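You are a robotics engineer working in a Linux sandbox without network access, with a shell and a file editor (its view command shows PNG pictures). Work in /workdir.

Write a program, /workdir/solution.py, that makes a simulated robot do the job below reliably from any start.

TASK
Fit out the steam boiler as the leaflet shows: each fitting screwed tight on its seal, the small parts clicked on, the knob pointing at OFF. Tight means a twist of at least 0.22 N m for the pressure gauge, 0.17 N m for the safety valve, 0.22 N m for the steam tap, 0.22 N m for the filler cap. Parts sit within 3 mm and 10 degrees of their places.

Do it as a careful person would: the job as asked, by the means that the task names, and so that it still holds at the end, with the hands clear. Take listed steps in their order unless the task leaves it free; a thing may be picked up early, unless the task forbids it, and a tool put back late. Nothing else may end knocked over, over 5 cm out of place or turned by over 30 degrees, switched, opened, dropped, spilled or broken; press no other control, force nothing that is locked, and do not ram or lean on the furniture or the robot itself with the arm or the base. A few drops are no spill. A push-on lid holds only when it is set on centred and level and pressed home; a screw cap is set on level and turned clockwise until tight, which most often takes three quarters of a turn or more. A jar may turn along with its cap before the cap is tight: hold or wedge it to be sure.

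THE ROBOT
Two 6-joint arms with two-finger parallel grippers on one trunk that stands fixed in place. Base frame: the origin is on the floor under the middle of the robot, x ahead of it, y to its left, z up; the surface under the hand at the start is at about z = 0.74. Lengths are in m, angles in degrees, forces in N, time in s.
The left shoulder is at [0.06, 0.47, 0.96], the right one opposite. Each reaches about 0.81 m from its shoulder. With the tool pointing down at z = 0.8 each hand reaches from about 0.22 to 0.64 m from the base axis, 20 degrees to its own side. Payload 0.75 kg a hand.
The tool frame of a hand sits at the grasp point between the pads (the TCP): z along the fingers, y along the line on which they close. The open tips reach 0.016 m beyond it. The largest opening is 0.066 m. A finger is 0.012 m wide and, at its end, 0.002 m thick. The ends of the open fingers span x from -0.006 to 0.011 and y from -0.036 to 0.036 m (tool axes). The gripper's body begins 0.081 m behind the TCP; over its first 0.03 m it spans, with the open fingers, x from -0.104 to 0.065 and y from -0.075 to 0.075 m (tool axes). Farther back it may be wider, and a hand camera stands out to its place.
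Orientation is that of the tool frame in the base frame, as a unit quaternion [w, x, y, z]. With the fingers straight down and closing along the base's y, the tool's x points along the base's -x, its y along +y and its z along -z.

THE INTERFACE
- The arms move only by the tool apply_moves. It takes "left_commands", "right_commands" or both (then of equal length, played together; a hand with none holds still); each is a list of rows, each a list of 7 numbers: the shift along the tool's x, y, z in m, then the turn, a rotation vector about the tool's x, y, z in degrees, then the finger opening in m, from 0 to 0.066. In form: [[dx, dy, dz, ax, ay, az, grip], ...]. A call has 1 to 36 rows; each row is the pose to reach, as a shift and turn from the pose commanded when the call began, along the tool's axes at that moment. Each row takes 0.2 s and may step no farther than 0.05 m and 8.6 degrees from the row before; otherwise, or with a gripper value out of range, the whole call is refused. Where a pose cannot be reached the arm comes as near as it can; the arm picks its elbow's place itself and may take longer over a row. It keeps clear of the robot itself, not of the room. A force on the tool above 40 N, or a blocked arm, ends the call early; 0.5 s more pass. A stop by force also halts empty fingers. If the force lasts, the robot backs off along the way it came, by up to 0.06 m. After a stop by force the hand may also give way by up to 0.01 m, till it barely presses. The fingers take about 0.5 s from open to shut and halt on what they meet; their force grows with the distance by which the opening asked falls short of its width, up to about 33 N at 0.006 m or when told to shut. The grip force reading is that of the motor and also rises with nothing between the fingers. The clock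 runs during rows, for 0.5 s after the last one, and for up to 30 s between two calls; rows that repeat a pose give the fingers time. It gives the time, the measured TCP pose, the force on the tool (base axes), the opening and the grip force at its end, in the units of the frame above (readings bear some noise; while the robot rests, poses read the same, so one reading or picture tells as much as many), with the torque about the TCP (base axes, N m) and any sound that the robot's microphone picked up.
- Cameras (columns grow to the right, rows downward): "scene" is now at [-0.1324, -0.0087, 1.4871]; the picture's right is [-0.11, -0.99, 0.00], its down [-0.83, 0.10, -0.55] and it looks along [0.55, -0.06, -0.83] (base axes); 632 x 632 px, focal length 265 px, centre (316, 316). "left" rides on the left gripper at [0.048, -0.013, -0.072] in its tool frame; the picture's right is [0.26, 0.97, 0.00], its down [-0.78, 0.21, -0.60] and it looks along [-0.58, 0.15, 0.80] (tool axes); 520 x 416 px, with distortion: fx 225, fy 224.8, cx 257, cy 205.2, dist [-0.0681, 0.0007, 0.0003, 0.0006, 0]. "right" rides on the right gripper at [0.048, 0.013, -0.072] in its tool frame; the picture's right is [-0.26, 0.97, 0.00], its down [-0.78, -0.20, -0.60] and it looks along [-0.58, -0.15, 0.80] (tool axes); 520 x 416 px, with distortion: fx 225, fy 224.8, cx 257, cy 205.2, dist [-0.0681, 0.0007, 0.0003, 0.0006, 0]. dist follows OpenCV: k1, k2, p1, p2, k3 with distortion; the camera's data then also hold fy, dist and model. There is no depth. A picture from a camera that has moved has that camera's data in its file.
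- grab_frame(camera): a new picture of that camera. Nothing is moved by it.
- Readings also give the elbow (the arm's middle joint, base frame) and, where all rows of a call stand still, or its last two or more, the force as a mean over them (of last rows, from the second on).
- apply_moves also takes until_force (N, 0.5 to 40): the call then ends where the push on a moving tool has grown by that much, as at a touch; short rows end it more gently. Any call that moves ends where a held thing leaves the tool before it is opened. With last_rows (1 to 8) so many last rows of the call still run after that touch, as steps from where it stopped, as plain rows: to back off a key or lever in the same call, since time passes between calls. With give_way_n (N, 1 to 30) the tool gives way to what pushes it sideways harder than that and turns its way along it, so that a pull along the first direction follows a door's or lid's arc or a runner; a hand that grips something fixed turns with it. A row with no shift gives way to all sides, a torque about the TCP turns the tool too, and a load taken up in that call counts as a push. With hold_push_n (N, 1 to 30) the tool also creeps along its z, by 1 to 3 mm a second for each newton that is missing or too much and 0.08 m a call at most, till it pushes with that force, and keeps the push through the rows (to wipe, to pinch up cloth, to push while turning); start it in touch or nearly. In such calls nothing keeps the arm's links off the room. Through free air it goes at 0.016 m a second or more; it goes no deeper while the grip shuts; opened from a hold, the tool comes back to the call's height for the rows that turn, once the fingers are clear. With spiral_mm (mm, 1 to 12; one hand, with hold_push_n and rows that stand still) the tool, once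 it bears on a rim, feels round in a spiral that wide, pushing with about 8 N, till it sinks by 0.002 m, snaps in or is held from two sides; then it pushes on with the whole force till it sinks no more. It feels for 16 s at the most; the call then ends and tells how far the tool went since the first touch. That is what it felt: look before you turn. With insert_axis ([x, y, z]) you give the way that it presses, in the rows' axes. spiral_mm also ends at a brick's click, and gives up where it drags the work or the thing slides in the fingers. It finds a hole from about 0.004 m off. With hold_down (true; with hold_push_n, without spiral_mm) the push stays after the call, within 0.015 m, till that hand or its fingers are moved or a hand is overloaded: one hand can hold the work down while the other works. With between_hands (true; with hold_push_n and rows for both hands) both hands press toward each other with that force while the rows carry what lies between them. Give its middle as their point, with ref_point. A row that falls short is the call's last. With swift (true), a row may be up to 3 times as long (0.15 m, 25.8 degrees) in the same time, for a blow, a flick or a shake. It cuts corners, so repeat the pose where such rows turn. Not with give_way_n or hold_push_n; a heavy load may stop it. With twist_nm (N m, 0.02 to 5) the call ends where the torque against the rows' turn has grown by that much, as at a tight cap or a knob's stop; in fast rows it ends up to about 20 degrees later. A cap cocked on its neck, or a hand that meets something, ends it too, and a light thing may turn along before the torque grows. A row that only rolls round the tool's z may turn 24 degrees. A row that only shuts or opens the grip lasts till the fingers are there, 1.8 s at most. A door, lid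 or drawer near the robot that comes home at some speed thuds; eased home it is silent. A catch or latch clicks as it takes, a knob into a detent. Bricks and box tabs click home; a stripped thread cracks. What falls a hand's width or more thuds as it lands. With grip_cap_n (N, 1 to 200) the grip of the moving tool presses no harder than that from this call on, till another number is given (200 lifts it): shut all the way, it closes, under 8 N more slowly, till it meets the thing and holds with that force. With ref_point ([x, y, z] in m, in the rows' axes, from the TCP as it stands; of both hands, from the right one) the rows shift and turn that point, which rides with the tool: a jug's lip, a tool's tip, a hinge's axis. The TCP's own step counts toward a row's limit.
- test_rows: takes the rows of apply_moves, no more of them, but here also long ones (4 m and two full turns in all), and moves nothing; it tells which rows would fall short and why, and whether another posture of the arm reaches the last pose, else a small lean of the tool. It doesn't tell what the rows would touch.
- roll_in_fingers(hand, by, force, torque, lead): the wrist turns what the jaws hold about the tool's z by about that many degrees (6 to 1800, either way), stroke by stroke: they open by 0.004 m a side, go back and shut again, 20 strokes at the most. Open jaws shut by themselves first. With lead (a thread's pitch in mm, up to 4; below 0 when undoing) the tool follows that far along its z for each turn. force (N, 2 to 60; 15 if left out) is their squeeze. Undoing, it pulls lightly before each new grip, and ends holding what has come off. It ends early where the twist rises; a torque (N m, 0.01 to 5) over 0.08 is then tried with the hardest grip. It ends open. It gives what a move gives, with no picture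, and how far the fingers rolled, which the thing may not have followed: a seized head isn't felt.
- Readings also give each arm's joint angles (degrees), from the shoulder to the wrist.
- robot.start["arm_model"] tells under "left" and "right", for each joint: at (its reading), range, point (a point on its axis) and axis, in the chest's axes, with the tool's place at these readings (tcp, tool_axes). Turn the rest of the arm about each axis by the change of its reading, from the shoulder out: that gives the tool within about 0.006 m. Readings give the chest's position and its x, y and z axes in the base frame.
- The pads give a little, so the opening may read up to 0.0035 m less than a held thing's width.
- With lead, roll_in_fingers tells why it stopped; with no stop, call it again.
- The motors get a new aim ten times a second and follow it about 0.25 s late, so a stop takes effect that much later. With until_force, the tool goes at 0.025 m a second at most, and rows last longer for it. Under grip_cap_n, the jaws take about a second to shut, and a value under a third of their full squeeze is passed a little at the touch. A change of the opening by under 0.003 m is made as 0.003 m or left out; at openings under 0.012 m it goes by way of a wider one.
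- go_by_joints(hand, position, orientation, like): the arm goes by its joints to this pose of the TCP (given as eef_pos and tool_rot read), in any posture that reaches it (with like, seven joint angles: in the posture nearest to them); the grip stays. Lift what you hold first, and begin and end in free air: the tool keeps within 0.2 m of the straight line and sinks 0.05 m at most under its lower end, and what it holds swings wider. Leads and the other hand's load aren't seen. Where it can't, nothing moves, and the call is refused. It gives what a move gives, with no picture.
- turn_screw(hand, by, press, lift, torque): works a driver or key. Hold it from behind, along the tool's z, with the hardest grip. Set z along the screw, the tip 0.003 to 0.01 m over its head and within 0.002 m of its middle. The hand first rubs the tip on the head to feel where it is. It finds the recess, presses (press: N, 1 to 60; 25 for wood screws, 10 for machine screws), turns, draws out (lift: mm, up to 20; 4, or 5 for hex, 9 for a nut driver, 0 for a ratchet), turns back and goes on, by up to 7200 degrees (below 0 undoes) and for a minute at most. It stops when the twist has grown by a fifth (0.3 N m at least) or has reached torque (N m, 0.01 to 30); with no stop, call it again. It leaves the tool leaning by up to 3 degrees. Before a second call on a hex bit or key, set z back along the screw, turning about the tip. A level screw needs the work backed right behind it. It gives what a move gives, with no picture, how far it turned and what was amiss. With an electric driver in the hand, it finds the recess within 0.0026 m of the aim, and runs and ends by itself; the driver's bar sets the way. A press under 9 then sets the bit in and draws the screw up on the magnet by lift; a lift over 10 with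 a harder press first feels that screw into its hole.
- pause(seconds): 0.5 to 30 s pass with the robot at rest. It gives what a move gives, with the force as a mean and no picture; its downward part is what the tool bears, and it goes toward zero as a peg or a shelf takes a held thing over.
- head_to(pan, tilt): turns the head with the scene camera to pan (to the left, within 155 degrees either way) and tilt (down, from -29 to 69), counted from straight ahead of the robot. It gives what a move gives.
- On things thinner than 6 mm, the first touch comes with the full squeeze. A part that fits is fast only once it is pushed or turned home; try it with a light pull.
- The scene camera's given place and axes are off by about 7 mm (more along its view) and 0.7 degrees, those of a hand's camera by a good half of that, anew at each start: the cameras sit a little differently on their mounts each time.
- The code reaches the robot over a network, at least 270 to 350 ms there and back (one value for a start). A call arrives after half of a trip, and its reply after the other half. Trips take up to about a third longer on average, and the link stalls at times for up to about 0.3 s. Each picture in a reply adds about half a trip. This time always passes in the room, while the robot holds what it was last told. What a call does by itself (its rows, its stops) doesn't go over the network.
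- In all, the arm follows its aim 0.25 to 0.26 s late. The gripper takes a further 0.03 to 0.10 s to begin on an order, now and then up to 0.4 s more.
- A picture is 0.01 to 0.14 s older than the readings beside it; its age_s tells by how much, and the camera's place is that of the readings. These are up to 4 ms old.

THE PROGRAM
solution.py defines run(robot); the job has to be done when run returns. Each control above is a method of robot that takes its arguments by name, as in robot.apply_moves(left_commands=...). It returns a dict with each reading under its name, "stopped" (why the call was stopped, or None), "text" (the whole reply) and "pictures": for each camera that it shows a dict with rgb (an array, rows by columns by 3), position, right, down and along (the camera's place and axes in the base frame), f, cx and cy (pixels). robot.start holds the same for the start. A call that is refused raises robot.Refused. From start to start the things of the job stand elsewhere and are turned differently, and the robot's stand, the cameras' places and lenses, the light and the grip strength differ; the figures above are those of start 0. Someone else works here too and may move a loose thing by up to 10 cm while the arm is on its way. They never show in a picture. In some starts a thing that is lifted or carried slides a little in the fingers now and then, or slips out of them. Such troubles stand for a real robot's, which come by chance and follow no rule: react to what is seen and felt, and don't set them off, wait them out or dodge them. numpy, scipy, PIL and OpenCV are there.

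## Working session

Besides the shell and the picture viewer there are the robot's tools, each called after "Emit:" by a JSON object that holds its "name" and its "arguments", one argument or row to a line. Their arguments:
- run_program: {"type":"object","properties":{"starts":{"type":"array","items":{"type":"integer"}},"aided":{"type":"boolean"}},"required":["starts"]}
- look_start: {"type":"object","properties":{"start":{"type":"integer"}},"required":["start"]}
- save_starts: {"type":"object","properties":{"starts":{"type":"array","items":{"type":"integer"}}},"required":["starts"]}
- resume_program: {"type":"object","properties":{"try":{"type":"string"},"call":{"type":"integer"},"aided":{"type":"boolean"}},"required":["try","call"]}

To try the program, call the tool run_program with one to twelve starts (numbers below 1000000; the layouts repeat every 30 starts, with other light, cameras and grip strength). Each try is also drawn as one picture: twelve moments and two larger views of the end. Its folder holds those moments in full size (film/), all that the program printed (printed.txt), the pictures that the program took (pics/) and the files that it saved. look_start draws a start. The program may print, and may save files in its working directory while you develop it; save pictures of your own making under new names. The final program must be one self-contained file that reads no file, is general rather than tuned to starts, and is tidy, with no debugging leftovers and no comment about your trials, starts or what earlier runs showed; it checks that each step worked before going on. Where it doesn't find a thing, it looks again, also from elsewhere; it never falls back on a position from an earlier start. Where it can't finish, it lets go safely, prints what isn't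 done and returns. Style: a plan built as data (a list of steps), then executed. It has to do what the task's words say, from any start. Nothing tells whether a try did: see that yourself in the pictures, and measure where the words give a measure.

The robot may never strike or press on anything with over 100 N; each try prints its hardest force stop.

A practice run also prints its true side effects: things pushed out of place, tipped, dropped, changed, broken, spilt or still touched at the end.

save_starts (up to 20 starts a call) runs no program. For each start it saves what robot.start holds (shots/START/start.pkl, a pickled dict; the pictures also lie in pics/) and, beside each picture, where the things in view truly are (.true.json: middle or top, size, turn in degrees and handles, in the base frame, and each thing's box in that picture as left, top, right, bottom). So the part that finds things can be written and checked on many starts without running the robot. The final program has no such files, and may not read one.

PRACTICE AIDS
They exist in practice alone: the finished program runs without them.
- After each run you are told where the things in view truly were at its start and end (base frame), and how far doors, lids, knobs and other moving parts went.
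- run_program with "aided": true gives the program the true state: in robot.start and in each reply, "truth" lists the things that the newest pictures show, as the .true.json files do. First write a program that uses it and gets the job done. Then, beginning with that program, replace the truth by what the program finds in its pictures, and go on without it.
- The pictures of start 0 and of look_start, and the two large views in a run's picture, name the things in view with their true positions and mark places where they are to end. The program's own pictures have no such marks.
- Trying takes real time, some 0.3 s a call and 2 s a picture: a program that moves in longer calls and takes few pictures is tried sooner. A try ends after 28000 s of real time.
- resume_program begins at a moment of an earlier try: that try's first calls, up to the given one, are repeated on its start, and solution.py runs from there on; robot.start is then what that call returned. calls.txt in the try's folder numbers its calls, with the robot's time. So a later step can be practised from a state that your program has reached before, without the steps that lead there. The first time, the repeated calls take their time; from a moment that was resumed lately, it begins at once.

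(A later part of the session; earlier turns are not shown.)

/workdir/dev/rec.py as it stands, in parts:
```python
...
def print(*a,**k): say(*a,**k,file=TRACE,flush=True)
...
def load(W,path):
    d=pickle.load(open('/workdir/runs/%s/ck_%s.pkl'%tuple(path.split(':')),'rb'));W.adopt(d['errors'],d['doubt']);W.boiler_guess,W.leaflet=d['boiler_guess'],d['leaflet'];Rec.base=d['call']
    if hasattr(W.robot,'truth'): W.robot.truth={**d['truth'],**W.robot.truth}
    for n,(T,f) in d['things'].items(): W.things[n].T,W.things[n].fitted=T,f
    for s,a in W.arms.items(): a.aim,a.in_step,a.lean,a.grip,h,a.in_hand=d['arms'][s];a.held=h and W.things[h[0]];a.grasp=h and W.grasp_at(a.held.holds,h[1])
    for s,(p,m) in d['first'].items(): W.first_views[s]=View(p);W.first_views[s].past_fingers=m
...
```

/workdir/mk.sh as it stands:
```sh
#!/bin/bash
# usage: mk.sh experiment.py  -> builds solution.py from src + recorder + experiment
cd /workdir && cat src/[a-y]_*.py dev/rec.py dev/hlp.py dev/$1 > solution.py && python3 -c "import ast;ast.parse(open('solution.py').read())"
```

```bash
cd /workdir && cat src/i_grasps.py src/j_hands.py
```

```text
# ---------------------------------------------------------------------------- choosing how to take a thing

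HOVER = 0.04
REGRASP_COST = 2.0
Grasp = namedtuple('Grasp', 'arm hold tool point index')


def awkwardness(arm, tools, width, bulks, lifts=(0, 0.015, HOVER)):
    """The cost of coming straight down to each tool pose; infinite where there is no reach or no room."""
    cost = (angle_between(tools[:, :3, 2], -UP) / 60) ** 2
    cost[cost > 1.4] = np.inf
    spare, room = np.full(len(tools), 99.0), np.full(len(tools), 1.0)
    q = arm.joints_for(tools)
    cost += ramp(q[:, 2], 70, 40) ** 2 + ramp(q[:, 4], 35, 15) ** 2
    for lift in lifts:
        open_ = np.isfinite(cost)
        spare[open_] = np.minimum(spare[open_], slack(arm.joints_for(above(tools[open_], lift))))
        cost[spare < 0] = np.inf
    for lift in lifts:
        open_ = np.isfinite(cost)
        if open_.any():
            room[open_] = np.minimum(room[open_], clearance(above(tools[open_], lift), hand_balls(width), bulks))
        cost[room < 1.5 * MM] = np.inf
    return cost + ramp(spare, 16, 0) ** 2 + 2 * ramp(room, 9 * MM, 0) ** 2


class Planner(Mover):
    """Chooses the arm, the grasp and any stop on the table by which a thing gets to its place."""

    def grasp_costs(self, holds, T, bulks, play=0.005, dropping=False):
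        """The cost of each grasp on a thing at pose T, by arm, hold, lean and azimuth."""
        costs = np.full((2, len(holds), len(LEANS), len(AZIMUTHS)), np.inf, np.float32)
        for i, arm in enumerate(self.arms.values()):
            for j, hold in enumerate(holds):
                tools = above(T, max(0, MM - hold.low) * dropping) @ hold.tools[hold.fits.any(1)]
                costs[i, j, hold.fits.any(1)] = awkwardness(arm, tools.reshape(-1, 4, 4), hold.opening(play),
                                                            bulks).reshape(tools.shape[:2]) + 0.3 * j
        return costs

    def grasp_at(self, holds, index):
        side, kind, lean, azimuth = index
        hold = holds[kind]
        return Grasp(self.arms[SIDES[side]], hold, hold.tools[lean, azimuth], hold.points[lean], tuple(index))

    def best_grasp(self, hold, T, bulks, across):
        """The easiest grasp without play; its fingers close square to a level direction, if one is given."""
        costs = self.grasp_costs([hold], T, bulks, 0) + 5 * ((T @ hold.tools)[..., :3, 1] @ across) ** 2
        if np.isinf(costs.min()):
            raise Trouble('there is no room for a hand')
        return self.grasp_at([hold], np.unravel_index(costs.argmin(), costs.shape))

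    def by_spin(self, thing, T, spins, bulks, dropping=False):
        """The poses that T gives at these steps of spin, and what each grasp costs there."""
        costs = self.grasp_costs(thing.holds, T, bulks, 0.004, dropping)
        return [(T @ rot('z', AZIMUTHS[k]), np.roll(costs, -k, -1)) for k in spins]

    def free_spots(self, thing, bulks):
        """Free places on the table: one between the arms and one in front of each."""
        points = np.c_[GRID[8::3, ::3].reshape(-1, 2), np.full(GRID[8::3, ::3].size // 2, TABLE + 0.01)]
        inland = -TABLE_TOP.moved(self.boiler).distance(points) - 0.015
        room = np.min([inland] + [bulk.distance(points) for bulk in bulks], 0) - thing.shape.radius
        crowding = np.where(room > 0.006, 0.08 * ramp(room, 0.05, 0), np.inf)
        far = [norm(points - SHOULDER[side], axis=1) for side in SIDES]
        wishes = [np.maximum(*far)] + [norm(points[:, :2] - (0.42, 0.33 * SIGN[side]), axis=1) / 3 for side in SIDES]
        return [points[np.argmin(wish + crowding), :2] for wish in wishes]

    def stops(self, thing, bulks, dropping):
        """The poses in which the thing could be set down on its way, with the grasps' costs."""
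        found = []
        for x, y in self.free_spots(thing, bulks):
            for tilt in thing.tilts:
                T = thing.resting(tilt, 0, 0, TABLE)
                spins = [k for k, spin in enumerate(AZIMUTHS) if thing.lowest(T @ rot('z', spin)) > TABLE - 2 * MM]
                for yaw in [0] if tilt == 0 else range(0, 360 * (tilt < 160), 30):
                    found += self.by_spin(thing, shift(x, y) @ rot('z', yaw) @ T, spins, bulks, dropping)
        return found

    def taking_costs(self, thing, bulks):
        fits = np.array([hold.fits & (hold.low > 0 or on_peg(thing, thing.T)) for hold in thing.holds])
        return np.where(fits, self.grasp_costs(thing.holds, thing.T, bulks), np.inf)

    def plan_transfer(self, thing, goals, bulks):
        """The first carry of the cheapest way to one of the goals: its cost, the grasp, the pose to set the
        thing at, and whether that is a goal."""
        taking = self.taking_costs(thing, bulks)
        own = np.where([hold.fits for hold in thing.holds], 0, np.inf).astype(np.float32)
        places, onward = goals, 2 * np.array([cost for _, cost in goals]) + own
        for side, kind, lean, _ in thing.tried:
            onward[:, side, kind, max(lean - 1, 0):lean + 2] += 1.5
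        if (taking + onward).min() > REGRASP_COST + 1:
            stops = self.stops(thing, bulks, False)
            places, retaking = goals + stops, np.array([cost for _, cost in stops]) + own
            setting = np.array([cost for _, cost in self.stops(thing, bulks, True)]) + own \
                if thing.name in PEG_SEATS else retaking
            for _ in range(2):
                rest = (retaking + onward.min(0)).min((1, 2, 3, 4), keepdims=True)
                onward = np.vstack([onward[:len(goals)], setting + rest + REGRASP_COST])
        total = taking + onward
        place, *index = np.unravel_index(total.argmin(), total.shape)
        return total.min(), self.grasp_at(thing.holds, index), places[place][0], place < len(goals)


# ---------------------------------------------------------------------------- taking and setting down


def unspun(T, like):
    """T turned about its own axis to be as near as it can to another pose."""
    return T @ rot('z', heading(T[:3, :3].T @ like[:3, 0]))


def on_boiler(site, height):
    """The pose, in the boiler's frame, of an upright thing on a site with its lower end that high (mm)."""
    return shift(*np.array([*SITES[site], height]) * MM)


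class Handler(Planner):
    """Takes things, carries them and sets them down, looking before and after."""

    def set_grip(self, arm, width, force=200):
        arm.grip = width
        arm.command([arm.aim], wait=1, grip_cap_n=force)

    def shut(self, arm, thing, hold, force):
        self.set_grip(arm, 0, force)
        if abs(arm.width + 0.0015 - hold.width) > 0.004:
            raise Trouble(f'the fingers missed the {thing.name}')

    def slide(self, arm, T, pace=0.3):
        arm.insist(arm.slide(T, pace=pace))

    def rise(self, arm, height=HOVER, pace=0.3):
        self.slide(arm, arm.tool_at(lifted(arm, arm.q, height)), pace)

    def hover(self, arm, T, opening):
        """Brings an empty hand to just above a tool pose."""
        arm.grip = arm.spread = opening
        self.go(arm, arm.joints_for(above(T, HOVER)))

    def merit(self, thing, T, view, outlines):
        """How well a fit is borne out by edges and colours."""
        backdrop = Backdrop(view, self.bodies(view, [thing]))
        return agreement(outlines) + 0.3 * backdrop.overlap(thing.shape, (inverse(self.camera(view)) @ T)[None])[0]

    def refit(self, thing, T, views, doubt):
        """Fits a thing that is close to T, whichever way its spout or its mark points."""
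        T, outlines = self.refine(thing, T, views, doubt, reaches=(8, 6, 4, 3, 2, 2))
        if thing.period == 360:
            return self.refine(thing, self.best_spin(thing, T, views, thing.shape), views, doubt, reaches=(4, 2))
        return T, outlines

    def confirm(self, thing, views):
        """Refits a resting thing to close views of it."""
        doubt = self.rest_doubt(thing, thing.T, 0.003, 4) * [1, 1, 1, 1.5, 1.5, 1, 1]
        T, outlines = self.refit(thing, thing.T, views, doubt)
        merit = self.merit(thing, T, views[-1], outlines)
        if merit < 0.5:
            wider = self.try_at(thing, thing.T, [Backdrop(view, self.bodies(view, [thing])) for view in views])
            merit, T = wider if wider[0] > merit + 0.05 else (merit, T)
        self.report('confirm', thing, T, views, outlines, merit)
        if merit < FAINT:
            raise Trouble(f'the {thing.name} is not where it was')
        thing.T = T

    def take(self, thing, grasp):
        arm, hold, planned, views = grasp.arm, grasp.hold, thing.T, []
        self.hover(arm, planned @ grasp.tool, hold.opening(0.007))
        for height in (0.016, 0.008):
            views.append(self.look(arm))
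            self.confirm(thing, views)
            target = (unspun(thing.T, planned) if hold.any_spin else thing.T) @ grasp.tool
            if norm(gap(target, planned @ grasp.tool)[3:]) > 35:
                raise Trouble(f'the {thing.name} lies otherwise than it seemed')
            self.slide(arm, above(target, height), 0.1)
        arm.home_in(target, grasp.point, 0.8 * MM)
        if hold.loose:
            self.set_grip(arm, hold.width + 0.004)
            self.set_grip(arm, hold.width - 0.6 * MM * (thing.misses % 4))
            if arm.width > hold.width + 0.004:
                raise Trouble(f'the fingers met something beside the {thing.name}')
        else:
            self.shut(arm, thing, hold, thing.squeeze)
        in_hand = inverse(arm.tool) @ thing.T
        off_centre = (apply(in_hand, hold.middle) - apply(inverse(grasp.tool), hold.middle))[1]
        arm.held, arm.grasp, arm.in_hand = thing, grasp, shift(y=-off_centre) @ in_hand
        self.rise(arm, pace=0.08 if hold.loose else 0.12)
        self.check_hand(arm, self.look(arm))

    def check_hand(self, arm, view):
        """Measures how the held thing sits between the fingers."""
        thing, back, guess, pivot = arm.held, inverse(arm.mount), arm.in_hand, arm.grasp.hold.middle
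        doubt = np.array([2 * MM, 0.5 * MM, 2 * MM, 1.5, 5, 1.5, 4])
        target = (view, thing.shape, lambda x: back @ vary(guess, pivot, x), self.bodies(view, [thing]))
        x, _, outlines = fit([target], np.diag(doubt) ** 2, reaches=(9, 7, 5, 3, 2, 2))
        T = arm.tool @ vary(guess, pivot, x)
        merit = self.merit(thing, T, view, outlines)
        self.report('hand', thing, T, [view], outlines, merit)
        if merit < (0.5 if arm.cradling else 0.15):
            raise Trouble(f'the {thing.name} is not seen in the hand')
        arm.in_hand = view.in_hand = vary(guess, pivot, x)

    def let_go(self, arm):
        thing = arm.held
        thing.T, arm.held = arm.tool @ arm.in_hand, None
        self.set_grip(arm, arm.grasp.hold.opening(0.004), thing.squeeze)
        self.rise(arm)

    def set_down(self, arm, place, looking=True):
        """Sets the held thing on the table."""
        thing, drop = arm.held, max(-0.5 * MM, MM - arm.grasp.hold.low)
        self.go(arm, arm.joints_for(above(place @ inverse(arm.in_hand), HOVER)))
        if looking:
            self.check_hand(arm, self.look(arm))
        target = above(place @ inverse(arm.in_hand), drop)
        self.slide(arm, above(target, 0.01), 0.15)
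        arm.sink(target, apply(arm.in_hand, thing.middle))
        self.let_go(arm)
        thing.T = place
        if looking:
            self.confirm(thing, [self.look(arm)])

    def bring(self, thing, goal, spins):
        """Gets a thing into a hand that can set it at a goal, given in the boiler's frame; returns that arm and
        the goal at the spin that suits it."""
        for _ in range(5):
            bulks = self.bulks([thing])
            cost, grasp, place, final = self.plan_transfer(thing, self.by_spin(thing, self.boiler @ goal, spins, bulks), bulks)
            self.report_plan(thing, cost, grasp, place, final)
            if np.isinf(cost):
                raise Trouble(f'no hand can bring the {thing.name} to its place')
            self.take(thing, grasp)
            if final:
                return grasp.arm, inverse(self.boiler) @ place
            self.set_down(grasp.arm, place)
        raise Trouble(f'the {thing.name} does not come to lie well')

    def clear_hands(self):
        """Gets the hands empty and up in free air; returns the places where what they held may be."""
        places = []
        for arm in self.arms.values():
            thing, low = arm.held, arm.tool[2, 3] < 0.98
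            if low or thing is not None:
                arm.relax()
            if thing is not None:
                places.append(apply(arm.tool @ arm.in_hand, thing.middle))
                arm.held = thing if arm.width > 0.002 else None
            if arm.held is None and arm.grip < arm.spread:
                self.set_grip(arm, arm.spread)
            if low and not arm.slide(arm.tool_at(lifted(arm, arm.q, HOVER)), pace=0.12):
                arm.relax()
                arm.held = None
                self.set_grip(arm, arm.spread)
                self.rise(arm, pace=0.12)
            if arm.held is not None:
                cost, place = min(((costs[arm.grasp.index], T) for T, costs in self.stops(thing, self.bulks(), True)),
                                  key=lambda stop: stop[0])
                self.set_down(arm, place if np.isfinite(cost) else thing.T, looking=False)
                places.append(thing.centre)
            if arm.tool[2, 3] < 0.96:
                self.travel(arm, lifted(arm, arm.q, 0.08), None)
        return places

    def boiler_seen(self, view, site):
        """The boiler's pose as this one view shows it, which holds for small moves of that arm."""
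        guess, back, centre = self.boiler, inverse(self.camera(view)), np.r_[SITES[site], 0] * MM
        doubt, others = np.diag([1.5 * MM] * 3 + [0.5] * 3 + [0.01]) ** 2, self.boiler_target(view)[3]

        def place(x):
            return back @ vary(guess, centre, x)

        x = fit([(view, BOILER_MARKS, place, others + [(BOILER_CASE, back @ guess)])], doubt, reaches=(7, 5, 3, 2))[0]
        x, _, outlines = fit([(view, BOILER, place, others)], doubt, x, (2, 2))
        self.report('boiler', None, x, [view], outlines, 0)
        return vary(guess, centre, x)

    def line_up(self, arm, site, rest, entry, within=0.6 * MM):
        """Brings the held thing over a site, its lower end just above the entry; returns the tool pose at which
        it would rest there in a pose given in the boiler's frame."""
        clear = entry - arm.held.lowest(rest)
        self.go(arm, arm.joints_for(above(self.boiler @ rest @ inverse(arm.in_hand), clear + 0.03)))
        for tries in range(4):
            for height, across in ((0.012, 3 * MM), (0.002, within)):
                view = self.look(arm)
                self.check_hand(arm, view)
                target = self.boiler_seen(view, site) @ rest @ inverse(arm.in_hand)
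                if clearance(target, hand_balls(arm.width), self.bulks())[0] < -3 * MM or slack(arm.joints_for(target)) < -6:
                    raise Trouble(f'the {arm.held.name} sits badly in the hand')
                arm.home_in(above(target, clear + height), arm.in_hand[:3, 3], across)
            if norm(arm.error(target, arm.in_hand[:3, 3])[:2]) < within * (1.3 + 0.5 * tries):
                return target
            self.rise(arm, 0.022)
        raise Trouble(f'the {arm.held.name} does not come into line')

    def inspect(self, arm, thing, site):
        """Looks for a thing at each height at which it may be on its site; returns its pose from that site."""
        view = self.look(arm)
        seen = self.boiler_seen(view, site) @ inverse(self.boiler)
        doubt, best = np.array([0.8 * MM, 0.8 * MM, 2.5 * MM, 4, 4, 0.1, 8]), (0.0, None, None)
        for start in sorted(thing.haunts, key=lambda T: abs(T[2, 3] - thing.T[2, 3])):
            if best[0] < SURE:
                T, outlines = self.refit(thing, seen @ unspun(start, thing.T), [view], doubt)
                best = max(best, (self.merit(thing, T, view, outlines), T, outlines), key=lambda found: found[0])
        merit, T, outlines = best
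        self.report('inspect', thing, T, [view], outlines, merit)
        if merit < FAINT:
            raise Trouble(f'the {thing.name} is not seen on its site')
        thing.T = inverse(seen) @ T
        return inverse(self.boiler @ on_boiler(site, 0)) @ thing.T
```

```bash
cd /workdir && cat src/k_mates.py src/l_plan.py dev/rec.py dev/hlp.py dev/e27.py
```

```text
# ---------------------------------------------------------------------------- fitting things on the boiler

THREAD_TURN = 1080
MOST_TWIST = 0.3
TRIES = 7


class Fitter(Handler):
    """The ways in which a part goes on: each takes up the work wherever it stands."""

    def is_on(self, thing, step):
        T = inverse(self.boiler @ on_boiler(step.site, 0)) @ thing.T
        highest = max((step.entry + step.rest) / 2, step.rest + 4) * MM
        return not thing.jammed and norm(T[:2, 3]) < 4 * MM and T[2, 3] < highest \
            and angle_between(T[:3, 2], UP) < (50 if thing.name in PEG_SEATS else 22)

    def check_seated(self, thing, step, T, within):
        if abs(T[2, 3] - step.seat * MM) > within or not self.is_on(thing, step):
            raise Trouble(f'the {thing.name} is not down on its seat')

    def fetch(self, thing, step):
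        """Gets a part into a hand; returns that arm and the pose, in the boiler's frame, that it is to rest in."""
        thing.jammed, thing.turned = False, 0
        arm, rest = self.bring(thing, on_boiler(step.site, step.rest), step.spins)
        thing.tried.append(arm.grasp.index)
        return arm, rest

    def insert(self, thing, step):
        """Brings a part and slides it on till it rests, feeling round where it does not go on at once; returns
        the arm and the tool pose at which the part would be home."""
        arm, rest = self.fetch(thing, step)
        for _ in range(3):
            target, end = self.line_up(arm, step.site, rest, step.entry * MM, MM), arm.in_hand[:3, 3]
            if arm.sink(above(target, (step.entry - step.rest - 3) * MM), end, patience=2) > MM:
                self.report_peck(arm, step, (0, 0), target)
                target = arm.rub(target, end)
            if -arm.error(target, end)[2] < (step.entry - step.rest - 1) * MM and arm.sink(target, end) < 3.5 * MM:
                self.report_peck(arm, step, (1, 1), target)
                return arm, pose(UP * (step.seat - step.rest) * MM - arm.error(target, end)[:3] * [1, 1, 0]) @ target
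            self.report_peck(arm, step, (9, 9), target)
            arm.relax()
            self.rise(arm, 0.025)
        raise Trouble(f'the {thing.name} does not go on')

    def press(self, thing, step, width, across=0 * UP, **forces):
        """Presses a part home with the fingertips that far apart (mm); returns the arm and the height left."""
        hold, seat = Hold(thing.height / MM, width, 0, most_lean=60), self.boiler @ on_boiler(step.site, step.seat)
        bulks = [bulk for bulk in self.bulks([thing]) if norm(bulk.T[:2, 3] - seat[:2, 3]) > 0.002]
        grasp = self.best_grasp(hold, seat, bulks, across)
        arm, clear = grasp.arm, (step.rest - step.seat + 4) * MM
        self.hover(arm, above(seat @ grasp.tool, clear - 0.015), hold.width)
        for height, within in ((0.01, 3 * MM), (0, 0.8 * MM)):
            target = self.boiler_seen(self.look(arm), step.site) @ inverse(self.boiler) @ seat @ grasp.tool
            arm.home_in(above(target, clear + height), grasp.point, within)
        left = arm.push(target, grasp.point, **forces)
        self.rise(arm)
        self.set_grip(arm, WIDE)
        thing.T = unspun(above(seat, max(left, 0)), thing.T)
        return arm, left

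    def hook_on(self, arm, step, rest):
        """Hooks the far side of a ring that is held by its wall over its stud, and draws it into line."""
        wall = apply(inverse(arm.in_hand), arm.grasp.point) * [1, 1, 0]
        along = rot('z', heading(wall))
        dip = rot('y', -np.degrees(4.2 * MM / (2 * norm(wall) - 2 * MM)))
        rest = rest @ along @ shift(norm(wall) - 1.5 * MM) @ dip @ shift(-norm(wall)) @ inverse(along)
        target = self.line_up(arm, step.site, rest, step.entry * MM)
        arm.sink(target, arm.in_hand[:3, 3], patience=2)
        pull = (self.boiler @ rest)[:3, :3] @ unit(wall) * [1, 1, 0] * 3.5 * MM
        arm.home_in(pose(pull + UP * (arm.tool - target)[2, 3]) @ target, arm.in_hand[:3, 3], MM)
        self.report_peck(arm, step, (0, 0), target)

    def lay_seal(self, thing, step):
        """Lays a seal over the tip of its stud and presses it down, crosswise each time that it tilts and sticks."""
        if not self.is_on(thing, step):
            arm, rest = self.fetch(thing, step)
            if arm.grasp.hold.aside:
                self.hook_on(arm, step, rest)
            else:
                target = self.line_up(arm, step.site, rest, step.entry * MM)
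                arm.sink(above(target, -0.004), arm.in_hand[:3, 3], patience=2)
                self.report_peck(arm, step, (0, 0), target)
            self.let_go(arm)
            self.report_seat(thing, step, self.inspect(arm, thing, step.site))
        across = 0 * UP
        for _ in range(5):
            if not self.is_on(thing, step):
                raise Trouble(f'the {thing.name} is not on its stud')
            arm, left = self.press(thing, step, 2 * thing.shape.corners[:, 0].max() / MM - 8.2, across, hardest=24, enough=18)
            T, across = self.inspect(arm, thing, step.site), arm.tool[:3, 1]
            self.report_seat(thing, step, T)
            if left < 2 * MM:
                return self.check_seated(thing, step, T, 3.5 * MM)
        thing.jammed = True
        raise Trouble(f'the {thing.name} does not go down')

    def drop_in(self, thing, step):
        arm, _ = self.insert(thing, step)
        self.let_go(arm)
        self.check_seated(thing, step, self.inspect(arm, thing, step.site), 3 * MM)

    def click_on(self, thing, step):
        """Pushes a part on while it is held, and if that brings no click, harder from above."""
        arm = self.arms['left']
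        clicks, seat = arm.clicks, self.boiler @ on_boiler(step.site, step.seat)
        try:
            if not thing.clicked and not self.is_on(thing, step):
                arm, target = self.insert(thing, step)
                if arm.clicks == clicks:
                    arm.push(target, arm.in_hand[:3, 3], hardest=18)
                self.let_go(arm)
            for _ in range(3):
                if thing.clicked or arm.clicks > clicks:
                    thing.T = unspun(seat, thing.T)
                    return
                arm, left = self.press(thing, step, 0, hardest=33)
                if left < -3 * MM:
                    raise Trouble(f'the {thing.name} is not on its site')
        finally:
            thing.clicked |= arm.clicks > clicks
        thing.jammed = not thing.clicked
        raise Trouble(f'the {thing.name} does not click')

    def best_stroke(self, thing):
        """The grasp from which the longest easy turn can be made, and that turn."""
        hold = thing.holds[0]
        costs = np.where(hold.fits, self.grasp_costs([hold], thing.T, self.bulks([thing])), np.inf)
        worst, options = costs, []
        for steps in range(1, 21):
            worst = np.maximum(worst, np.roll(costs, steps, -1))
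            options.append((worst.min() + 8 / steps, steps, worst.argmin()))
        cost, steps, index = min(options)
        if np.isinf(cost):
            raise Trouble(f'there is no room to turn the {thing.name}')
        return self.grasp_at([hold], np.unravel_index(index, costs.shape)), 15 * steps

    def surround(self, grasp, T, site):
        """Brings open fingers down round a part at pose T; returns how its arm's camera would correct T."""
        arm = grasp.arm
        self.hover(arm, T @ grasp.tool, grasp.hold.opening(0.005))
        for height, across in ((0.012, 3 * MM), (0, 1.2 * MM)):
            seen = self.boiler_seen(self.look(arm), site) @ inverse(self.boiler)
            arm.home_in(above(seen @ T @ grasp.tool, height), grasp.point, across)
        return seen

    def swing(self, grasp, T, start, end, lead=0.0, **options):
        """Turns the hand clockwise round the axis of pose T; returns the angle that it got to."""
        arm, angles = grasp.arm, np.linspace(start, end, int(abs(end - start) / 2) + 2)
        path = arm.joints_for(T @ shift(z=-lead * (angles - start) / 360) @ rot('z', -angles) @ grasp.tool)
        return end if arm.follow(path[1:], **options) else angles[np.abs(path - arm.q).sum(1).argmin()]

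    def tighten(self, thing, step):
        """Turns a part stroke by stroke, till two strokes end with the twist asked for, over what idle ones read.
        The grip is such that it slips before the thread can come to harm."""
        def place():
            height = step.seat + (step.rest - step.seat) * max(0, 1 - thing.turned / THREAD_TURN)
            return unspun(self.boiler @ on_boiler(step.site, height), start)

        start, hold, lead = thing.T, thing.holds[0], (step.rest - step.seat) * MM * 360 / THREAD_TURN
        thing.T = place()
        grasp, stroke = self.best_stroke(thing)
        arm, seen, firm = grasp.arm, self.surround(grasp, place(), step.site), 0
        self.report_stroke(grasp, stroke)
        angle = self.swing(grasp, seen @ place(), 0, stroke, pace=0.6) if thing.turned > THREAD_TURN / 2 else 0
        idle = [arm.twist(thing.T)] * (angle == stroke)
        for extra in range(-THREAD_TURN // stroke - 3, 8):
            begin = max(0, stroke - 60) if firm or extra > 0 else 0
            if arm.in_step and angle != begin:
                self.swing(grasp, seen @ place(), angle, begin, pace=0.9)
            T = place() @ rot('z', -begin)
            if not arm.in_step or norm(arm.error(seen @ T @ grasp.tool, grasp.point)[:3]) > 4 * MM:
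                self.rise(arm)
                seen = self.surround(grasp, T, step.site)
            self.shut(arm, thing, hold, (1 + 0.1 * max(extra, 0)) / hold.width)
            angle = self.swing(grasp, seen @ place(), begin, stroke, lead, pace=0.6, twist_nm=MOST_TWIST)
            thing.turned, thing.T = thing.turned + angle - begin, thing.T @ rot('z', begin - angle)
            if arm.in_step and thing.turned < 0.85 * THREAD_TURN:
                idle.append(arm.twist(thing.T))
            elif thing.turned > 0.9 * THREAD_TURN or extra > 0:
                firm += 'torque' in arm.stop or arm.in_step and arm.twist(thing.T) - np.median(idle or [0.3]) > step.twist
            self.report_turn(arm, thing, angle - begin, (idle, firm))
            if not arm.in_step:
                arm.relax()
            self.set_grip(arm, hold.opening(0.004))
            if firm == 2:
                thing.T = place()
                self.rise(arm)
                return self.set_grip(arm, WIDE)
        thing.turned, thing.jammed = 0, thing.misses > 1
        raise Trouble(f'the {thing.name} does not come tight')

    def screw_on(self, thing, step):
        if not self.is_on(thing, step):
            self.let_go(self.insert(thing, step)[0])
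        self.tighten(thing, step)

    def click_and_point(self, thing, step):
        """Clicks a knob on, and turns it till its mark points along the boiler's x."""
        self.click_on(thing, step)
        for _ in range(6):
            grasp, stroke = self.best_stroke(thing)
            arm, T = grasp.arm, thing.T @ rot('z', -stroke / 2)
            self.hover(arm, T @ grasp.tool, WIDE)
            off = heading(self.inspect(arm, thing, step.site)[:3, 0])
            self.report_seat(thing, step, inverse(self.boiler @ on_boiler(step.site, 0)) @ thing.T)
            if abs(off) < 4:
                return
            T = unspun(self.boiler @ on_boiler(step.site, step.seat), T)
            seen = self.surround(grasp, T, step.site)
            self.shut(arm, thing, grasp.hold, thing.squeeze)
            angle = self.swing(grasp, seen @ T, 0, np.clip(off, -stroke / 2, stroke / 2), pace=0.2, twist_nm=MOST_TWIST)
            thing.T = thing.T @ rot('z', -angle)
            arm.relax()
            self.set_grip(arm, grasp.hold.opening(0.004))
            self.rise(arm)
        raise Trouble(f'the {thing.name} does not point at OFF')

    def carry_out(self, step):
        """Does a step; after a trouble it clears the hands, finds the part again and goes on from there."""
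        thing = self.things[step.part]
        heights = np.linspace(step.seat, step.entry, int((step.entry - step.seat) / 5) + 2)
        thing.haunts = [self.boiler @ on_boiler(step.site, height) for height in heights]
        if thing.name in PEG_SEATS:
            thing.haunts += list(above(thing.haunts[-1], -5 * MM) @ rot('z', AZIMUTHS[::4]) @ rot('x', 30))
        for thing.misses in range(TRIES):
            try:
                if thing.misses or thing.T is None:
                    places = [self.boiler[:3, 3] if thing.T is None else thing.centre] + self.clear_hands()
                    if not thing.clicked and thing.turned < 180 and not self.find(thing, places):
                        print(f'The {thing.name} is nowhere to be seen.')
                        break
                step.action(self, thing, step)
                thing.fitted = True
                break
            except Trouble as trouble:
                print(f'{step.part}, try {thing.misses + 1}: {trouble}')
        return thing.fitted

    def withdraw(self):
        """Sets down what is held and takes both hands clear."""
        self.clear_hands()
        for side, arm in self.arms.items():
            self.travel(arm, self.rest_posture(side), None)


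# ---------------------------------------------------------------------------- the job

# Heights are in mm over the boiler's top, for a part's lower end: where it enters its site, where it comes to
# rest by its own weight, and where it sits when it is home. The twist, in N m, makes a fitting tight; the spins
# are the steps of AZIMUTHS by which a part may be turned on its site.
Step = namedtuple('Step', 'action part site entry rest seat twist spins', defaults=[0, range(len(AZIMUTHS))])
PLAN = [
    Step(Fitter.lay_seal, 'black seal', 'WATER', 30.8, 30.0, 4.6),
    Step(Fitter.lay_seal, 'green seal', 'STEAM', 22.8, 22.0, 4.6),
    Step(Fitter.lay_seal, 'red seal', 'SAFETY', 22.8, 21.5, 4.6),
    Step(Fitter.lay_seal, 'blue seal', 'GAUGE', 22.8, 21.5, 4.6),
    Step(Fitter.drop_in, 'strainer', 'WATER', 30.8, 8.8, 8.8),
    Step(Fitter.screw_on, 'filler cap', 'WATER', 30.8, 14.6, 8.6, twist=0.22),
    Step(Fitter.screw_on, 'safety valve', 'SAFETY', 22.8, 13.1, 8.6, twist=0.17),
    Step(Fitter.screw_on, 'steam tap', 'STEAM', 22.8, 13.1, 8.6, twist=0.22),
    Step(Fitter.screw_on, 'pressure gauge', 'GAUGE', 22.8, 13.1, 8.6, twist=0.22),
    Step(Fitter.click_on, 'red handwheel', 'STEAM', 66.1, 56.5, 55.0),
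    Step(Fitter.click_on, 'green lens', 'green post', 8.6, 2.5, 0.0),
    Step(Fitter.click_on, 'red lens', 'red post', 8.6, 2.5, 0.0),
    Step(Fitter.click_on, 'blue stopper', 'OUTLET', 20.0, 5.0, 2.9),
    Step(Fitter.click_and_point, 'heat knob', 'knob pin', 11.8, 2.5, 0.0, spins=[0]),
]


import pickle, time, traceback
np.set_printoptions(precision=2, suppress=True, linewidth=200)
LOG=[]
class Rec:
    def __init__(s,r): s._r=r;s.start=r.start;s.Refused=r.Refused;s.last=r.start;s.truth={};LOG.append(('start',{},s._strip(r.start)))
    def _strip(s,o):
        d={k:v for k,v in o.items() if k!='pictures'}
        t=o.get('truth') or []
        if isinstance(t,dict): t=t.get('things',[])
        for a in t: s.truth[a['name']]=a
        if 'time' in o: s.time=o['time']
        d['pictures']={c:{k:v for k,v in p.items() if k!='rgb'} for c,p in o.get('pictures',{}).items()};return d
    def __getattr__(s,n):
        def f(**k):
            o=getattr(s._r,n)(**k);LOG.append((n,k,s._strip(o)));s.last=o
            if o.get('stopped') and 'left the tool' not in o['stopped'] and 'torque grew' not in o['stopped'] or 'out of reach' in o['text']: print('!!',ncalls(),(o.get('stopped') or str(extra(o)))[:90])
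            return o
        return f
def extra(o): return [l for l in o['text'].split('\n') if not l.startswith(('left_','right_','chest','head pan','time','left joints allow','right joints allow'))]
def note(tag,**k): LOG.append(('note:'+tag,k,{}))
_command=Arm.command
def command(s,aims,*a,**k):
    b=(s.aim.copy(),s.read.copy());r=_command(s,aims,*a,**k);note('servo',h=s.side,aim0=b[0],read0=b[1],aims=np.array(aims),aim=s.aim.copy(),read=s.read.copy(),ok=r,held=s.held is not None,free=getattr(s,'free',True));return r
Arm.command=command
import builtins
say=builtins.print
TRACE=open('trace.txt','w')
def print(*a,**k): say(*a,**k,file=TRACE,flush=True)
def run(robot):
    try: main(Rec(robot))
    except Exception: say(traceback.format_exc()[-1000:]);print(traceback.format_exc())
    finally: pickle.dump(LOG,open('log.pkl','wb'))
TN=lambda n:n.replace('blue stopper','blue outlet stopper').replace(' lens',' lamp lens')
def ncalls(): return sum(1 for n,_,_ in LOG if not n.startswith('note') and n!='start')+Rec.base
Rec.base=0
def save(W,tag):
    d=dict(errors=W.errors,doubt=W.doubt,boiler_guess=W.boiler_guess,leaflet=W.leaflet,call=ncalls(),truth=W.robot.truth,
        things={n:(t.T,t.fitted) for n,t in W.things.items()},arms={s:(a.aim,a.in_step,a.lean,a.grip,a.held and (a.held.name,a.grasp.index),a.in_hand) for s,a in W.arms.items()},
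        first={s:(dict(rgb=v.rgb,f=v.focal[0],fy=v.focal[1],cx=v.middle[0],cy=v.middle[1],dist=v.distortion),v.past_fingers) for s,v in W.first_views.items()})
    pickle.dump(d,open('ck_%s.pkl'%tag,'wb'));print('ck',tag,d['call'])
def load(W,path):
    d=pickle.load(open('/workdir/runs/%s/ck_%s.pkl'%tuple(path.split(':')),'rb'));W.adopt(d['errors'],d['doubt']);W.boiler_guess,W.leaflet=d['boiler_guess'],d['leaflet'];Rec.base=d['call']
    if hasattr(W.robot,'truth'): W.robot.truth={**d['truth'],**W.robot.truth}
    for n,(T,f) in d['things'].items(): W.things[n].T,W.things[n].fitted=T,f
    for s,a in W.arms.items(): a.aim,a.in_step,a.lean,a.grip,h,a.in_hand=d['arms'][s];a.held=h and W.things[h[0]];a.grasp=h and W.grasp_at(a.held.holds,h[1])
    for s,(p,m) in d['first'].items(): W.first_views[s]=View(p);W.first_views[s].past_fingers=m
NREP=[0]
def _report(W,kind,th,T,views,outs,merit=0):
    if outs is None: return
    v=views[-1];o=outs[-1];NREP[0]+=1
    note('fit',kind=kind,name=th and th.name,T=T,agree=agreement(outs),merit=merit,k=NREP[0],errors=W.errors,boiler=W.boiler,q=W.arms[v.side].q,side=v.side,in_hand=W.arms[v.side].in_hand)
    if th is None: s='%s'%(T[:6]*[1e3,1e3,1e3,1,1,1]).round(1)
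    else:
        old=th.T if kind!='hand' else W.arms[v.side].tool@W.arms[v.side].in_hand
        g=gap(T@pose(th.middle),old@pose(th.middle));t=W.robot.truth.get(TN(th.name),{})
        s='%s d=%s tilt %.1f (%s)'%(th.name,(g*[1e3,1e3,1e3,1,1,1]).round(1),angle_between(T[:3,2],UP),t.get('tilt'))
    if VERBOSE: print(' #%d %s %.2f/%.2f %s'%(NREP[0],kind,agreement(outs),merit,s))
    if th is not None and o.count and VERBOSE:
        uv=v.project(o.points);a,b=uv.min(0),uv.max(0);m=(a+b)/2;k=150/(max((b-a).max(),30)*.8)
        im=cv2.warpAffine(v.rgb[:,:,::-1].copy(),np.array([[k,0,150-k*m[0]],[0,k,150-k*m[1]]]),(300,300),flags=cv2.INTER_CUBIC)
        for p,g in zip(uv,o.weight*(np.abs(o.offset)<.8)): cv2.circle(im,tuple(((p-m)*k+150).round().astype(int)),1,(255,255,0) if g>.25 else (255,0,255),-1)
        im=np.ascontiguousarray(im[::-1,::-1]);cv2.putText(im,'%d %s %.2f'%(NREP[0],kind,agreement(outs)),(3,14),0,.5,(255,255,255),1);cv2.imwrite('fit%03d.jpg'%NREP[0],im)
VERBOSE=True
World.report=_report

def tr(W,n): t=W.robot.truth.get(TN(n),{});return '%s y%s t%s'%(t.get('centre'),t.get('yaw'),t.get('tilt'))
def sounds(arm): return [l[:50] for l in extra(arm.reply) if l.strip() and 'stops so far' not in l][:2] or ''
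def _plan(W,th,cost,g,place,final): print(' plan %s c%d cost %.1f %s hold %d final %s tilts %.0f %.0f'%(th.name,ncalls(),cost,g.arm.side,th.holds.index(g.hold),final,angle_between((th.T@g.tool)[:3,2],-UP),angle_between((place@g.tool)[:3,2],-UP)))
def _peck(W,arm,step,off,target): print('  %s c%d'%({0:'touch',1:'in',9:'MISS'}[off[0]],ncalls()),'err',(-arm.error(target,arm.in_hand[:3,3])*[1e3,1e3,1e3,1,1,1]).round(1),'w %.1f'%(arm.width*1e3),tr(W,step.part),sounds(arm))
CUR=['']
def _press(arm,f,target,p): PRESS.append(f);VERBOSE and print('   press',f,(-arm.error(target,p)[:3]*1e3).round(1),'%.0f'%norm(arm.force),arm.robot.truth.get(TN(CUR[0]),{}).get('centre',[0,0,''])[2],sounds(arm))
Arm.report_press=_press
def _stroke(W,g,stroke): print('  strokes c%d'%ncalls(),g.arm.side,stroke,'lean %.0f'%angle_between(g.tool[:3,2],-UP))
def _turn(W,arm,th,a,w): print("  turn %.0f"%a,"g%.0f M %.2f-%.2f f%d"%(arm.reply[arm.side+'_grasp_force'],arm.twist(th.T),np.median(w[0] or [9]),w[1]),tr(W,th.name)[15:],arm.stop[-28:] if "tool pass" not in arm.stop else "FORCE")
def _seat(W,th,step,T): print('  seat c%d'%ncalls(),(T[:3,3]*1e3).round(1),'tilt %.1f head %.0f'%(angle_between(T[:3,2],UP),heading(T[:3,0])),tr(W,th.name))
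World.report_plan,World.report_peck,World.report_stroke,World.report_turn,World.report_seat=_plan,_peck,_stroke,_turn,_seat
PRESS=[];RUB=[]
Arm.report_rub=lambda a,xy,z:RUB.append('%.1f,%.1f,%.1f'%(*(xy*1e3),z*1e3))
_rub=Arm.rub
def rub(s,*a):
    RUB.clear()
    try: return _rub(s,*a)
    finally: print('  rub n%d'%len(RUB),' '.join(RUB))
Arm.rub=rub
_push=Arm.push
def push(s,T,p,*a,**k):
    PRESS.clear();c=s.clicks;left=_push(s,T,p,*a,**k);print('  push c%d n%d f%d left %.1f click %d'%(ncalls(),len(PRESS),(PRESS or [0])[-1],left*1e3,s.clicks-c),s.side[0],'lean %.0f'%angle_between(s.tool[:3,2],-UP),(s.error(T,p)[:2]*1e3).round(1),s.robot.truth.get(TN(CUR[0]),{}).get('tilt'));return left
Arm.push=push
def fresh(robot,ck=None):
    W=Fitter(robot)
    if ck: load(W,ck)
    else: W.survey();save(W,'survey');print('missing',[n for n,t in W.things.items() if t.T is None])
    return W
def held(W): return W.arms['left' if W.arms['left'].held else 'right']
def simple(W,names=None,stop=False,limit=3800):
    out=[]
    for step in PLAN:
        if (names is None or step.part in names) and not W.things[step.part].fitted and W.robot.time<limit:
            print('==',step.part,'t%.0f c%d'%(W.robot.time,ncalls()));CUR[0]=step.part
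            try:
                ok=W.carry_out(step)
                if ok: save(W,step.part.replace(' ','_'))
                else: print('FAILED',step.part);W.withdraw()
            except Exception: print(traceback.format_exc());ok=False;out.append('EXC')
            if not ok or W.things[step.part].misses: out.append('%s %s'%(step.part,'FAILED' if not ok else '+%d'%W.things[step.part].misses))
            if stop and not ok: break
    W.withdraw();s='END t%.0f cpu %.0f c%d %s'%(W.robot.time,time.process_time(),ncalls(),'; '.join(out));say(s);print(s)
NAMES=[s.part for s in PLAN]
def main(robot):
    global VERBOSE,TRIES;VERBOSE=False;TRIES=4
    simple(fresh(robot))
```

```bash
cd /workdir && ./mk.sh e27.py && cat dev/t39.py dev/lay.py dev/lib.py dev/t64.py dev/sub.py; ls shots | tr '\n' ' '; python3 -c "
import pickle
d=pickle.load(open('shots/0/start.pkl','rb'))
for j in d['arm_model']['left']['joints'] if 'joints' in d['arm_model']['left'] else [d['arm_model']['left']]: print(j)
"
```

```text
from lay import *
for s in map(int,sys.argv[1:]):
    W,d=layout(s,Fitter);out=[]
    for st in PLAN:
        th=W.things[st.part]
        if th.T is not None:
            t=time.process_time();b=W.bulks([th]);g=W.by_spin(th,W.boiler@on_boiler(st.site,st.rest),st.spins,b);cost,gr,place,final=W.plan_transfer(th,g,b)
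            o='%s %.1f %s%d%s %.0f/%.0f'%(th.name[:9],cost,gr.arm.side[0],th.holds.index(gr.hold),'' if final else '+',angle_between((th.T@gr.tool)[:3,2],-UP),angle_between((place@gr.tool)[:3,2],-UP))
        else: o=th.name[:9]+' ?'
        th.T=W.boiler@on_boiler(st.site,st.seat)
        if st.action==Fitter.screw_on:
            try: gr,k=W.best_stroke(th);o+=' s%d%s%.0f'%(k,gr.arm.side[0],angle_between(gr.tool[:3,2],-UP))
            except Trouble: o+=' NOSTROKE'
        out.append(o)
    print(s,'; '.join(out))
from lib import *
import os
TN=lambda n:n.replace('blue stopper','blue outlet stopper').replace(' lens',' lamp lens')
class R: pass
def truth_of(s):
    d={}
    for f in glob.glob(f'/workdir/shots/{s}/pics/*.true.json'):
        for a in json.load(open(f))['things']: d[a['name']]=a
    for run in glob.glob(f'/workdir/runs/012_start{s}/log.pkl'):
        for n,k,o in getlog(run.split('/')[-2]): d={**things_of(o.get('truth')),**d}
    return d
def layout(s,cls=None):
    r=R();r.start=pickle.load(open(f'/workdir/shots/{s}/start.pkl','rb'));W=(cls or Handler)(r);f=f'/workdir/dev/cache_fix{s}.pkl'
    if not os.path.exists(f):
        W.find_fixtures(r.start['pictures']['scene']);pickle.dump((W.boiler_guess,W.leaflet),open(f,'wb'))
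    W.boiler_guess,W.leaflet=pickle.load(open(f,'rb'));d=truth_of(s)
    for n,th in W.things.items():
        a=d.get(TN(n))
        if a is None: continue
        tilt=a['tilt'] if a['tilt']>20 else 0
        yaw=a['yaw']+{'seal board':180,'steam tap':-90,'safety valve':180,'blue stopper':90}.get(n,0)
        floor=0.762 if n in PEG_SEATS else 0.75 if a['centre'][2]-min(a['size'])/2>.7455 and tilt or not tilt and a['foot_top_z'][0]>.747 else .74
        T=rot('z',yaw)@th.resting(tilt,0,0,floor)
        if n=='steam tap': T=T@rot('z',114)
        c=(th.shape.corners.min(0)+th.shape.corners.max(0))/2
        th.T=shift(*(np.array(a['centre'][:2])-apply(T,c)[:2]))@T
    return W,d
if __name__=='__main__':
    for s in range(30):
        W,d=layout(s);b=W.boiler[:2,3]
        beh=[(n,(np.array(a['centre'][:2])-b).round(3).tolist(),a['centre'][:2]) for n,a in d.items() if n!='leaflet' and a['centre'][0]-b[0]>.09 and abs(a['centre'][1]-b[1])<.2]
        print(s,b.round(3),'leaf',W.leaflet[:2,3].round(2),len(d),beh)
import os;os.environ['OMP_NUM_THREADS']=os.environ['OPENBLAS_NUM_THREADS']='1'
import sys,glob,pickle,json,time
exec(''.join(open(f).read() for f in sorted(glob.glob('/workdir/src/[a-y]_*.py'))))
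np.set_printoptions(precision=2,suppress=True,linewidth=200)
def getlog(run): return pickle.load(open(f'/workdir/runs/{run}/log.pkl','rb'))
def things_of(t): return {a['name']:a for a in (t.get('things',[]) if isinstance(t,dict) else t or [])}
class Lazy(dict):
    def __missing__(s,k):
        if k=='rgb': return cv2.imread(s['file'])[:,:,::-1].copy()
        raise KeyError(k)
def pics(run):
    """(index in log, camera, picture dict, last reading, truth)"""
    LOG=getlog(run);files={c:sorted(glob.glob(f'/workdir/runs/{run}/pics/*_{c}.png'),key=lambda f:int(os.path.basename(f).split('_')[0])) for c in('left','right','scene')};cnt={c:0 for c in files};out=[];last=None
    for i,(n,a,o) in enumerate(LOG):
        if 'left_eef_pos' in o: last=o
        for c,p in o.get('pictures',{}).items():
            f=files[c][cnt[c]];cnt[c]+=1;p=dict(p);p=Lazy(p);p['file']=f;out.append((i,c,p,last,things_of(o.get('truth'))))
    return LOG,out
def overlay(v,outs,scale=3,crop=True,size=256,flip=True):
    im=cv2.resize(v.rgb[:,:,::-1].copy(),None,fx=scale,fy=scale,interpolation=cv2.INTER_CUBIC);U=[]
    for o in outs:
        if not o.count: continue
        uv=v.project(o.points);U.append(uv)
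        for p,g in zip(uv,o.weight*(np.abs(o.offset)<0.8)): cv2.circle(im,tuple(np.round(((p+0.5)*scale-0.5)*8).astype(int)),7,(255,255,0) if g>0.25 else (255,0,255),-1,cv2.LINE_AA,3)
    if crop and U:
        U=np.vstack(U);a,b=U.min(0),U.max(0);m=((a+b)/2*scale).astype(int)+900;r=min(int(max((b-a).max(),20)*scale*.62),890);im=cv2.copyMakeBorder(im,900,900,900,900,0)[m[1]-r:m[1]+r,m[0]-r:m[0]+r]
    if crop: im=cv2.resize(im,(size,size),interpolation=cv2.INTER_AREA)
    return np.ascontiguousarray(im[::-1,::-1] if flip else im)
def sheet(ims,cols,out='/workdir/dev/m.png'):
    ims=list(ims)
    while len(ims)%cols: ims.append(ims[0]*0)
    cv2.imwrite(out,np.vstack([np.hstack(ims[i:i+cols]) for i in range(0,len(ims),cols)]))
def scatter(panels,cols=3,size=(380,260),out='/tmp/m.png'):
    ims=[]
    for title,x,y in panels:
        im=np.full((size[1],size[0],3),255,np.uint8);x,y=np.asarray(x,float),np.asarray(y,float);lo=np.array([x.min(),y.min()]);hi=np.array([x.max(),y.max()])+1e-9
        f=lambda a,b:(int(10+(a-lo[0])/(hi[0]-lo[0])*(size[0]-20)),int(size[1]-10-(b-lo[1])/(hi[1]-lo[1])*(size[1]-35)))
        cv2.line(im,f(lo[0],0),f(hi[0],0),(200,200,200));cv2.line(im,f(0,lo[1]),f(0,hi[1]),(200,200,200))
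        for a,b in zip(x,y): cv2.circle(im,f(a,b),2,(160,0,0),-1)
        cv2.putText(im,'%s x[%.2f %.2f] y[%.2f %.2f]'%(title,lo[0],hi[0],lo[1],hi[1]),(3,14),0,.42,(0,0,0),1);cv2.rectangle(im,(0,0),(size[0]-1,size[1]-1),(0,0,0));ims.append(im)
    sheet(ims,cols,out)
from lib import *
for run,names in [('069_start42',['strainer','steam tap']),('069_start43',['blue stopper']),('069_start37',['safety valve','red lens'])]:
    d=pickle.load(open('/workdir/runs/%s/ck_survey.pkl'%run,'rb'));b=d['boiler_guess'][:2,3]+d['errors'][37:39]
    for n in names: T=d['things'][n][0];print(run,n,(T[:3,3]*1e3).round(),'axis',T[:3,2].round(2),'rel boiler',((T[:2,3]-b)*1e3).round(),'boiler',b.round(3),'leaf',d['leaflet'][:2,3].round(3),'yaw %.0f'%heading(d['leaflet'][:3,0]))
def sub(f,a,b,n=1):
    f='/workdir/src/'+[x for x in __import__('os').listdir('/workdir/src') if x.startswith(f+'_')][0] if len(f)==1 else f
    s=open(f).read();assert a in s,(f,a);assert n==0 or s.count(a)==n,(f,a,s.count(a));open(f,'w').write(s.replace(a,b))
0 1 10 11 12 13 14 15 16 17 18 19 2 20 21 22 23 24 25 26 27 28 29 3 30 31 4 5 6 7 8 9 {'at': [59.55, 7.67, 0.0, 76.9, 0.08, 96.04, 59.48], 'range': [[-175.0, 175.0], [-104.0, 70.0], [0.0, 0.0], [2.0, 178.0], [-175.0, 175.0], [-105.0, 126.0], [-175.0, 175.0]], 'point': [[0.06, 0.47, -0.0481], [0.06, 0.47, 0.0], [0.06, 0.47, 0.0], [0.1102, 0.3846, 0.2894], [0.2111, 0.213, 0.3083], [0.2615, 0.1271, 0.3178], [0.2608, 0.128, 0.213]], 'axis': [[0.0, 0.0, -1.0], [0.8621, 0.5067, 0.0], [0.0, 0.0, 0.0], [0.8621, 0.5067, 0.0], [-0.5045, 0.8582, -0.0947], [0.8622, 0.5066, -0.0014], [0.0066, -0.0085, 0.9999]], 'slides': [False, False, False, False, False, False, False], 'tcp': [0.2603, 0.1288, 0.118], 'tool_axes': [[-1.0, 0.0007, 0.0058], [0.0007, 1.0, 0.0085], [-0.0058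, 0.0085, -0.9999]]}
```

```bash
cd /workdir/dev && ls ../runs | tr '\n' ' ' | fold -w 4000 | head -c 3000; echo; (python3 t39.py $(seq 0 14) > /tmp/a.txt & python3 t39.py $(seq 15 29) > /tmp/b.txt; wait); cat /tmp/a.txt /tmp/b.txt | python3 -c "
import sys,re
for l in sys.stdin:
    n,rest=l.split(' ',1)
    print(n,[p.strip() for p in rest.split(';') if 'inf' in p or '?' in p or 'NOSTROKE' in p or float((re.findall(r' (\d+\.\d) ',p) or [0])[0])>7])
"
```

```text
002_start1 004_start0 005_start0 006_start0 007_start0 008_start0 009_start0 009_start1 009_start2 009_start3 010_start0 010_start1 011_start0 012_start0 012_start1 012_start10 012_start11 012_start2 012_start3 012_start4 012_start5 012_start6 012_start7 012_start8 012_start9 013_start0 014_start0 015_start0 016_start0 017_start0 018_start0 019_start0 020_start0 021_start0 022_start0 023_start0 024_start0 025_start0 026_start0 027_start0 028_start0 029_start0 030_start0 031_start0 032_start0 033_start0 034_start0 035_start0 036_start0 037_start0 038_start0 039_start0 040_start0 041_start0 042_start1 042_start2 042_start3 042_start6 043_start0 044_start0 045_start0 046_start0 047_start0 048_start1 049_start1 050_start1 051_start1 052_start1 053_start1 054_start1 055_start1 056_start1 057_start1 058_start1 059_start1 060_start1 061_start1 062_start1 063_start0 063_start2 063_start8 064_start0 065_start0 066_start0 067_start0 067_start3 067_start5 067_start6 067_start8 068_start30 068_start33 068_start34 068_start36 068_start37 068_start38 069_start33 069_start36 069_start37 069_start38 069_start42 069_start43 
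0 ['green sea 7.8 l0+ 0/0', 'red lens inf l0 135/135']
1 ['green sea 8.5 l0+ 15/15', 'steam tap inf l0 62/135 s75r38']
2 ['green sea 7.8 l0+ 15/15', 'steam tap inf l0 62/135 s120r30']
3 ['green sea 7.8 l0+ 15/15']
4 ['green sea 8.7 l0+ 8/8', 'pressure  ? s120l30', 'red lens ?', 'blue stop inf l0 69/135']
5 ['blue seal ?', 'pressure  7.2 r0+ 68/5 s300l0', 'green len ?']
6 ['green sea 8.5 l0+ 7/7']
7 ['safety va inf l0 70/135 s135l30', 'red lens ?']
8 ['green sea 7.6 l0+ 0/0']
9 ['green sea 8.7 l0+ 15/15', 'steam tap inf l0 62/135 s90r45']
10 ['pressure  inf l0 135/135 s300l0', 'red lens inf l0 135/135']
11 ['green sea 7.6 l0+ 8/8', 'steam tap inf l0 62/135 s300r0']
12 ['green sea 7.6 l0+ 8/8', 'strainer ?', 'steam tap ? s300r0']
13 ['green sea 7.6 l0+ 0/0']
14 ['filler ca inf l0 135/135 s285l0', 'safety va inf l0 69/135 s135l23', 'green len ?', 'blue stop inf l0 69/135']
15 ['green sea 7.7 l0+ 15/15']
16 ['green sea 8.9 l0+ 23/23', 'steam tap ? s75r38']
17 ['green sea 7.7 l0+ 0/0']
18 ['green sea 7.6 l0+ 7/7', 'pressure  inf l0 135/135 s60l45']
19 ['green len ?']
20 ['green sea 8.7 l0+ 7/7', 'blue stop inf l0 69/135']
21 ['safety va inf l0 69/135 s75l38', 'steam tap inf l0 62/135 s75r45']
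22 ['green sea 7.7 l0+ 0/0', 'pressure  inf l0 135/135 s120l30']
23 ['green sea 8.1 l0+ 8/8', 'steam tap inf l0 62/135 s75r38', 'red lens ?', 'blue stop ?']
24 ['green sea ?', 'blue seal ?', 'steam tap inf l0 62/135 s90r38', 'pressure  inf l0 135/135 s300l0']
25 ['green sea 8.3 l0+ 15/15', 'steam tap inf l0 62/135 s90r38', 'blue stop inf l0 69/135']
26 ['green sea 8.4 l0+ 15/15', 'steam tap ? s75r38']
27 ['green sea 7.8 l0+ 15/15', 'steam tap inf l0 62/135 s120r30']
28 ['green sea 8.2 l0+ 15/15', 'blue seal ?', 'steam tap inf l0 62/135 s105r38', 'pressure  inf l0 135/135 s105l38']
29 ['green sea 8.4 l0+ 8/8', 'blue seal ?']
```

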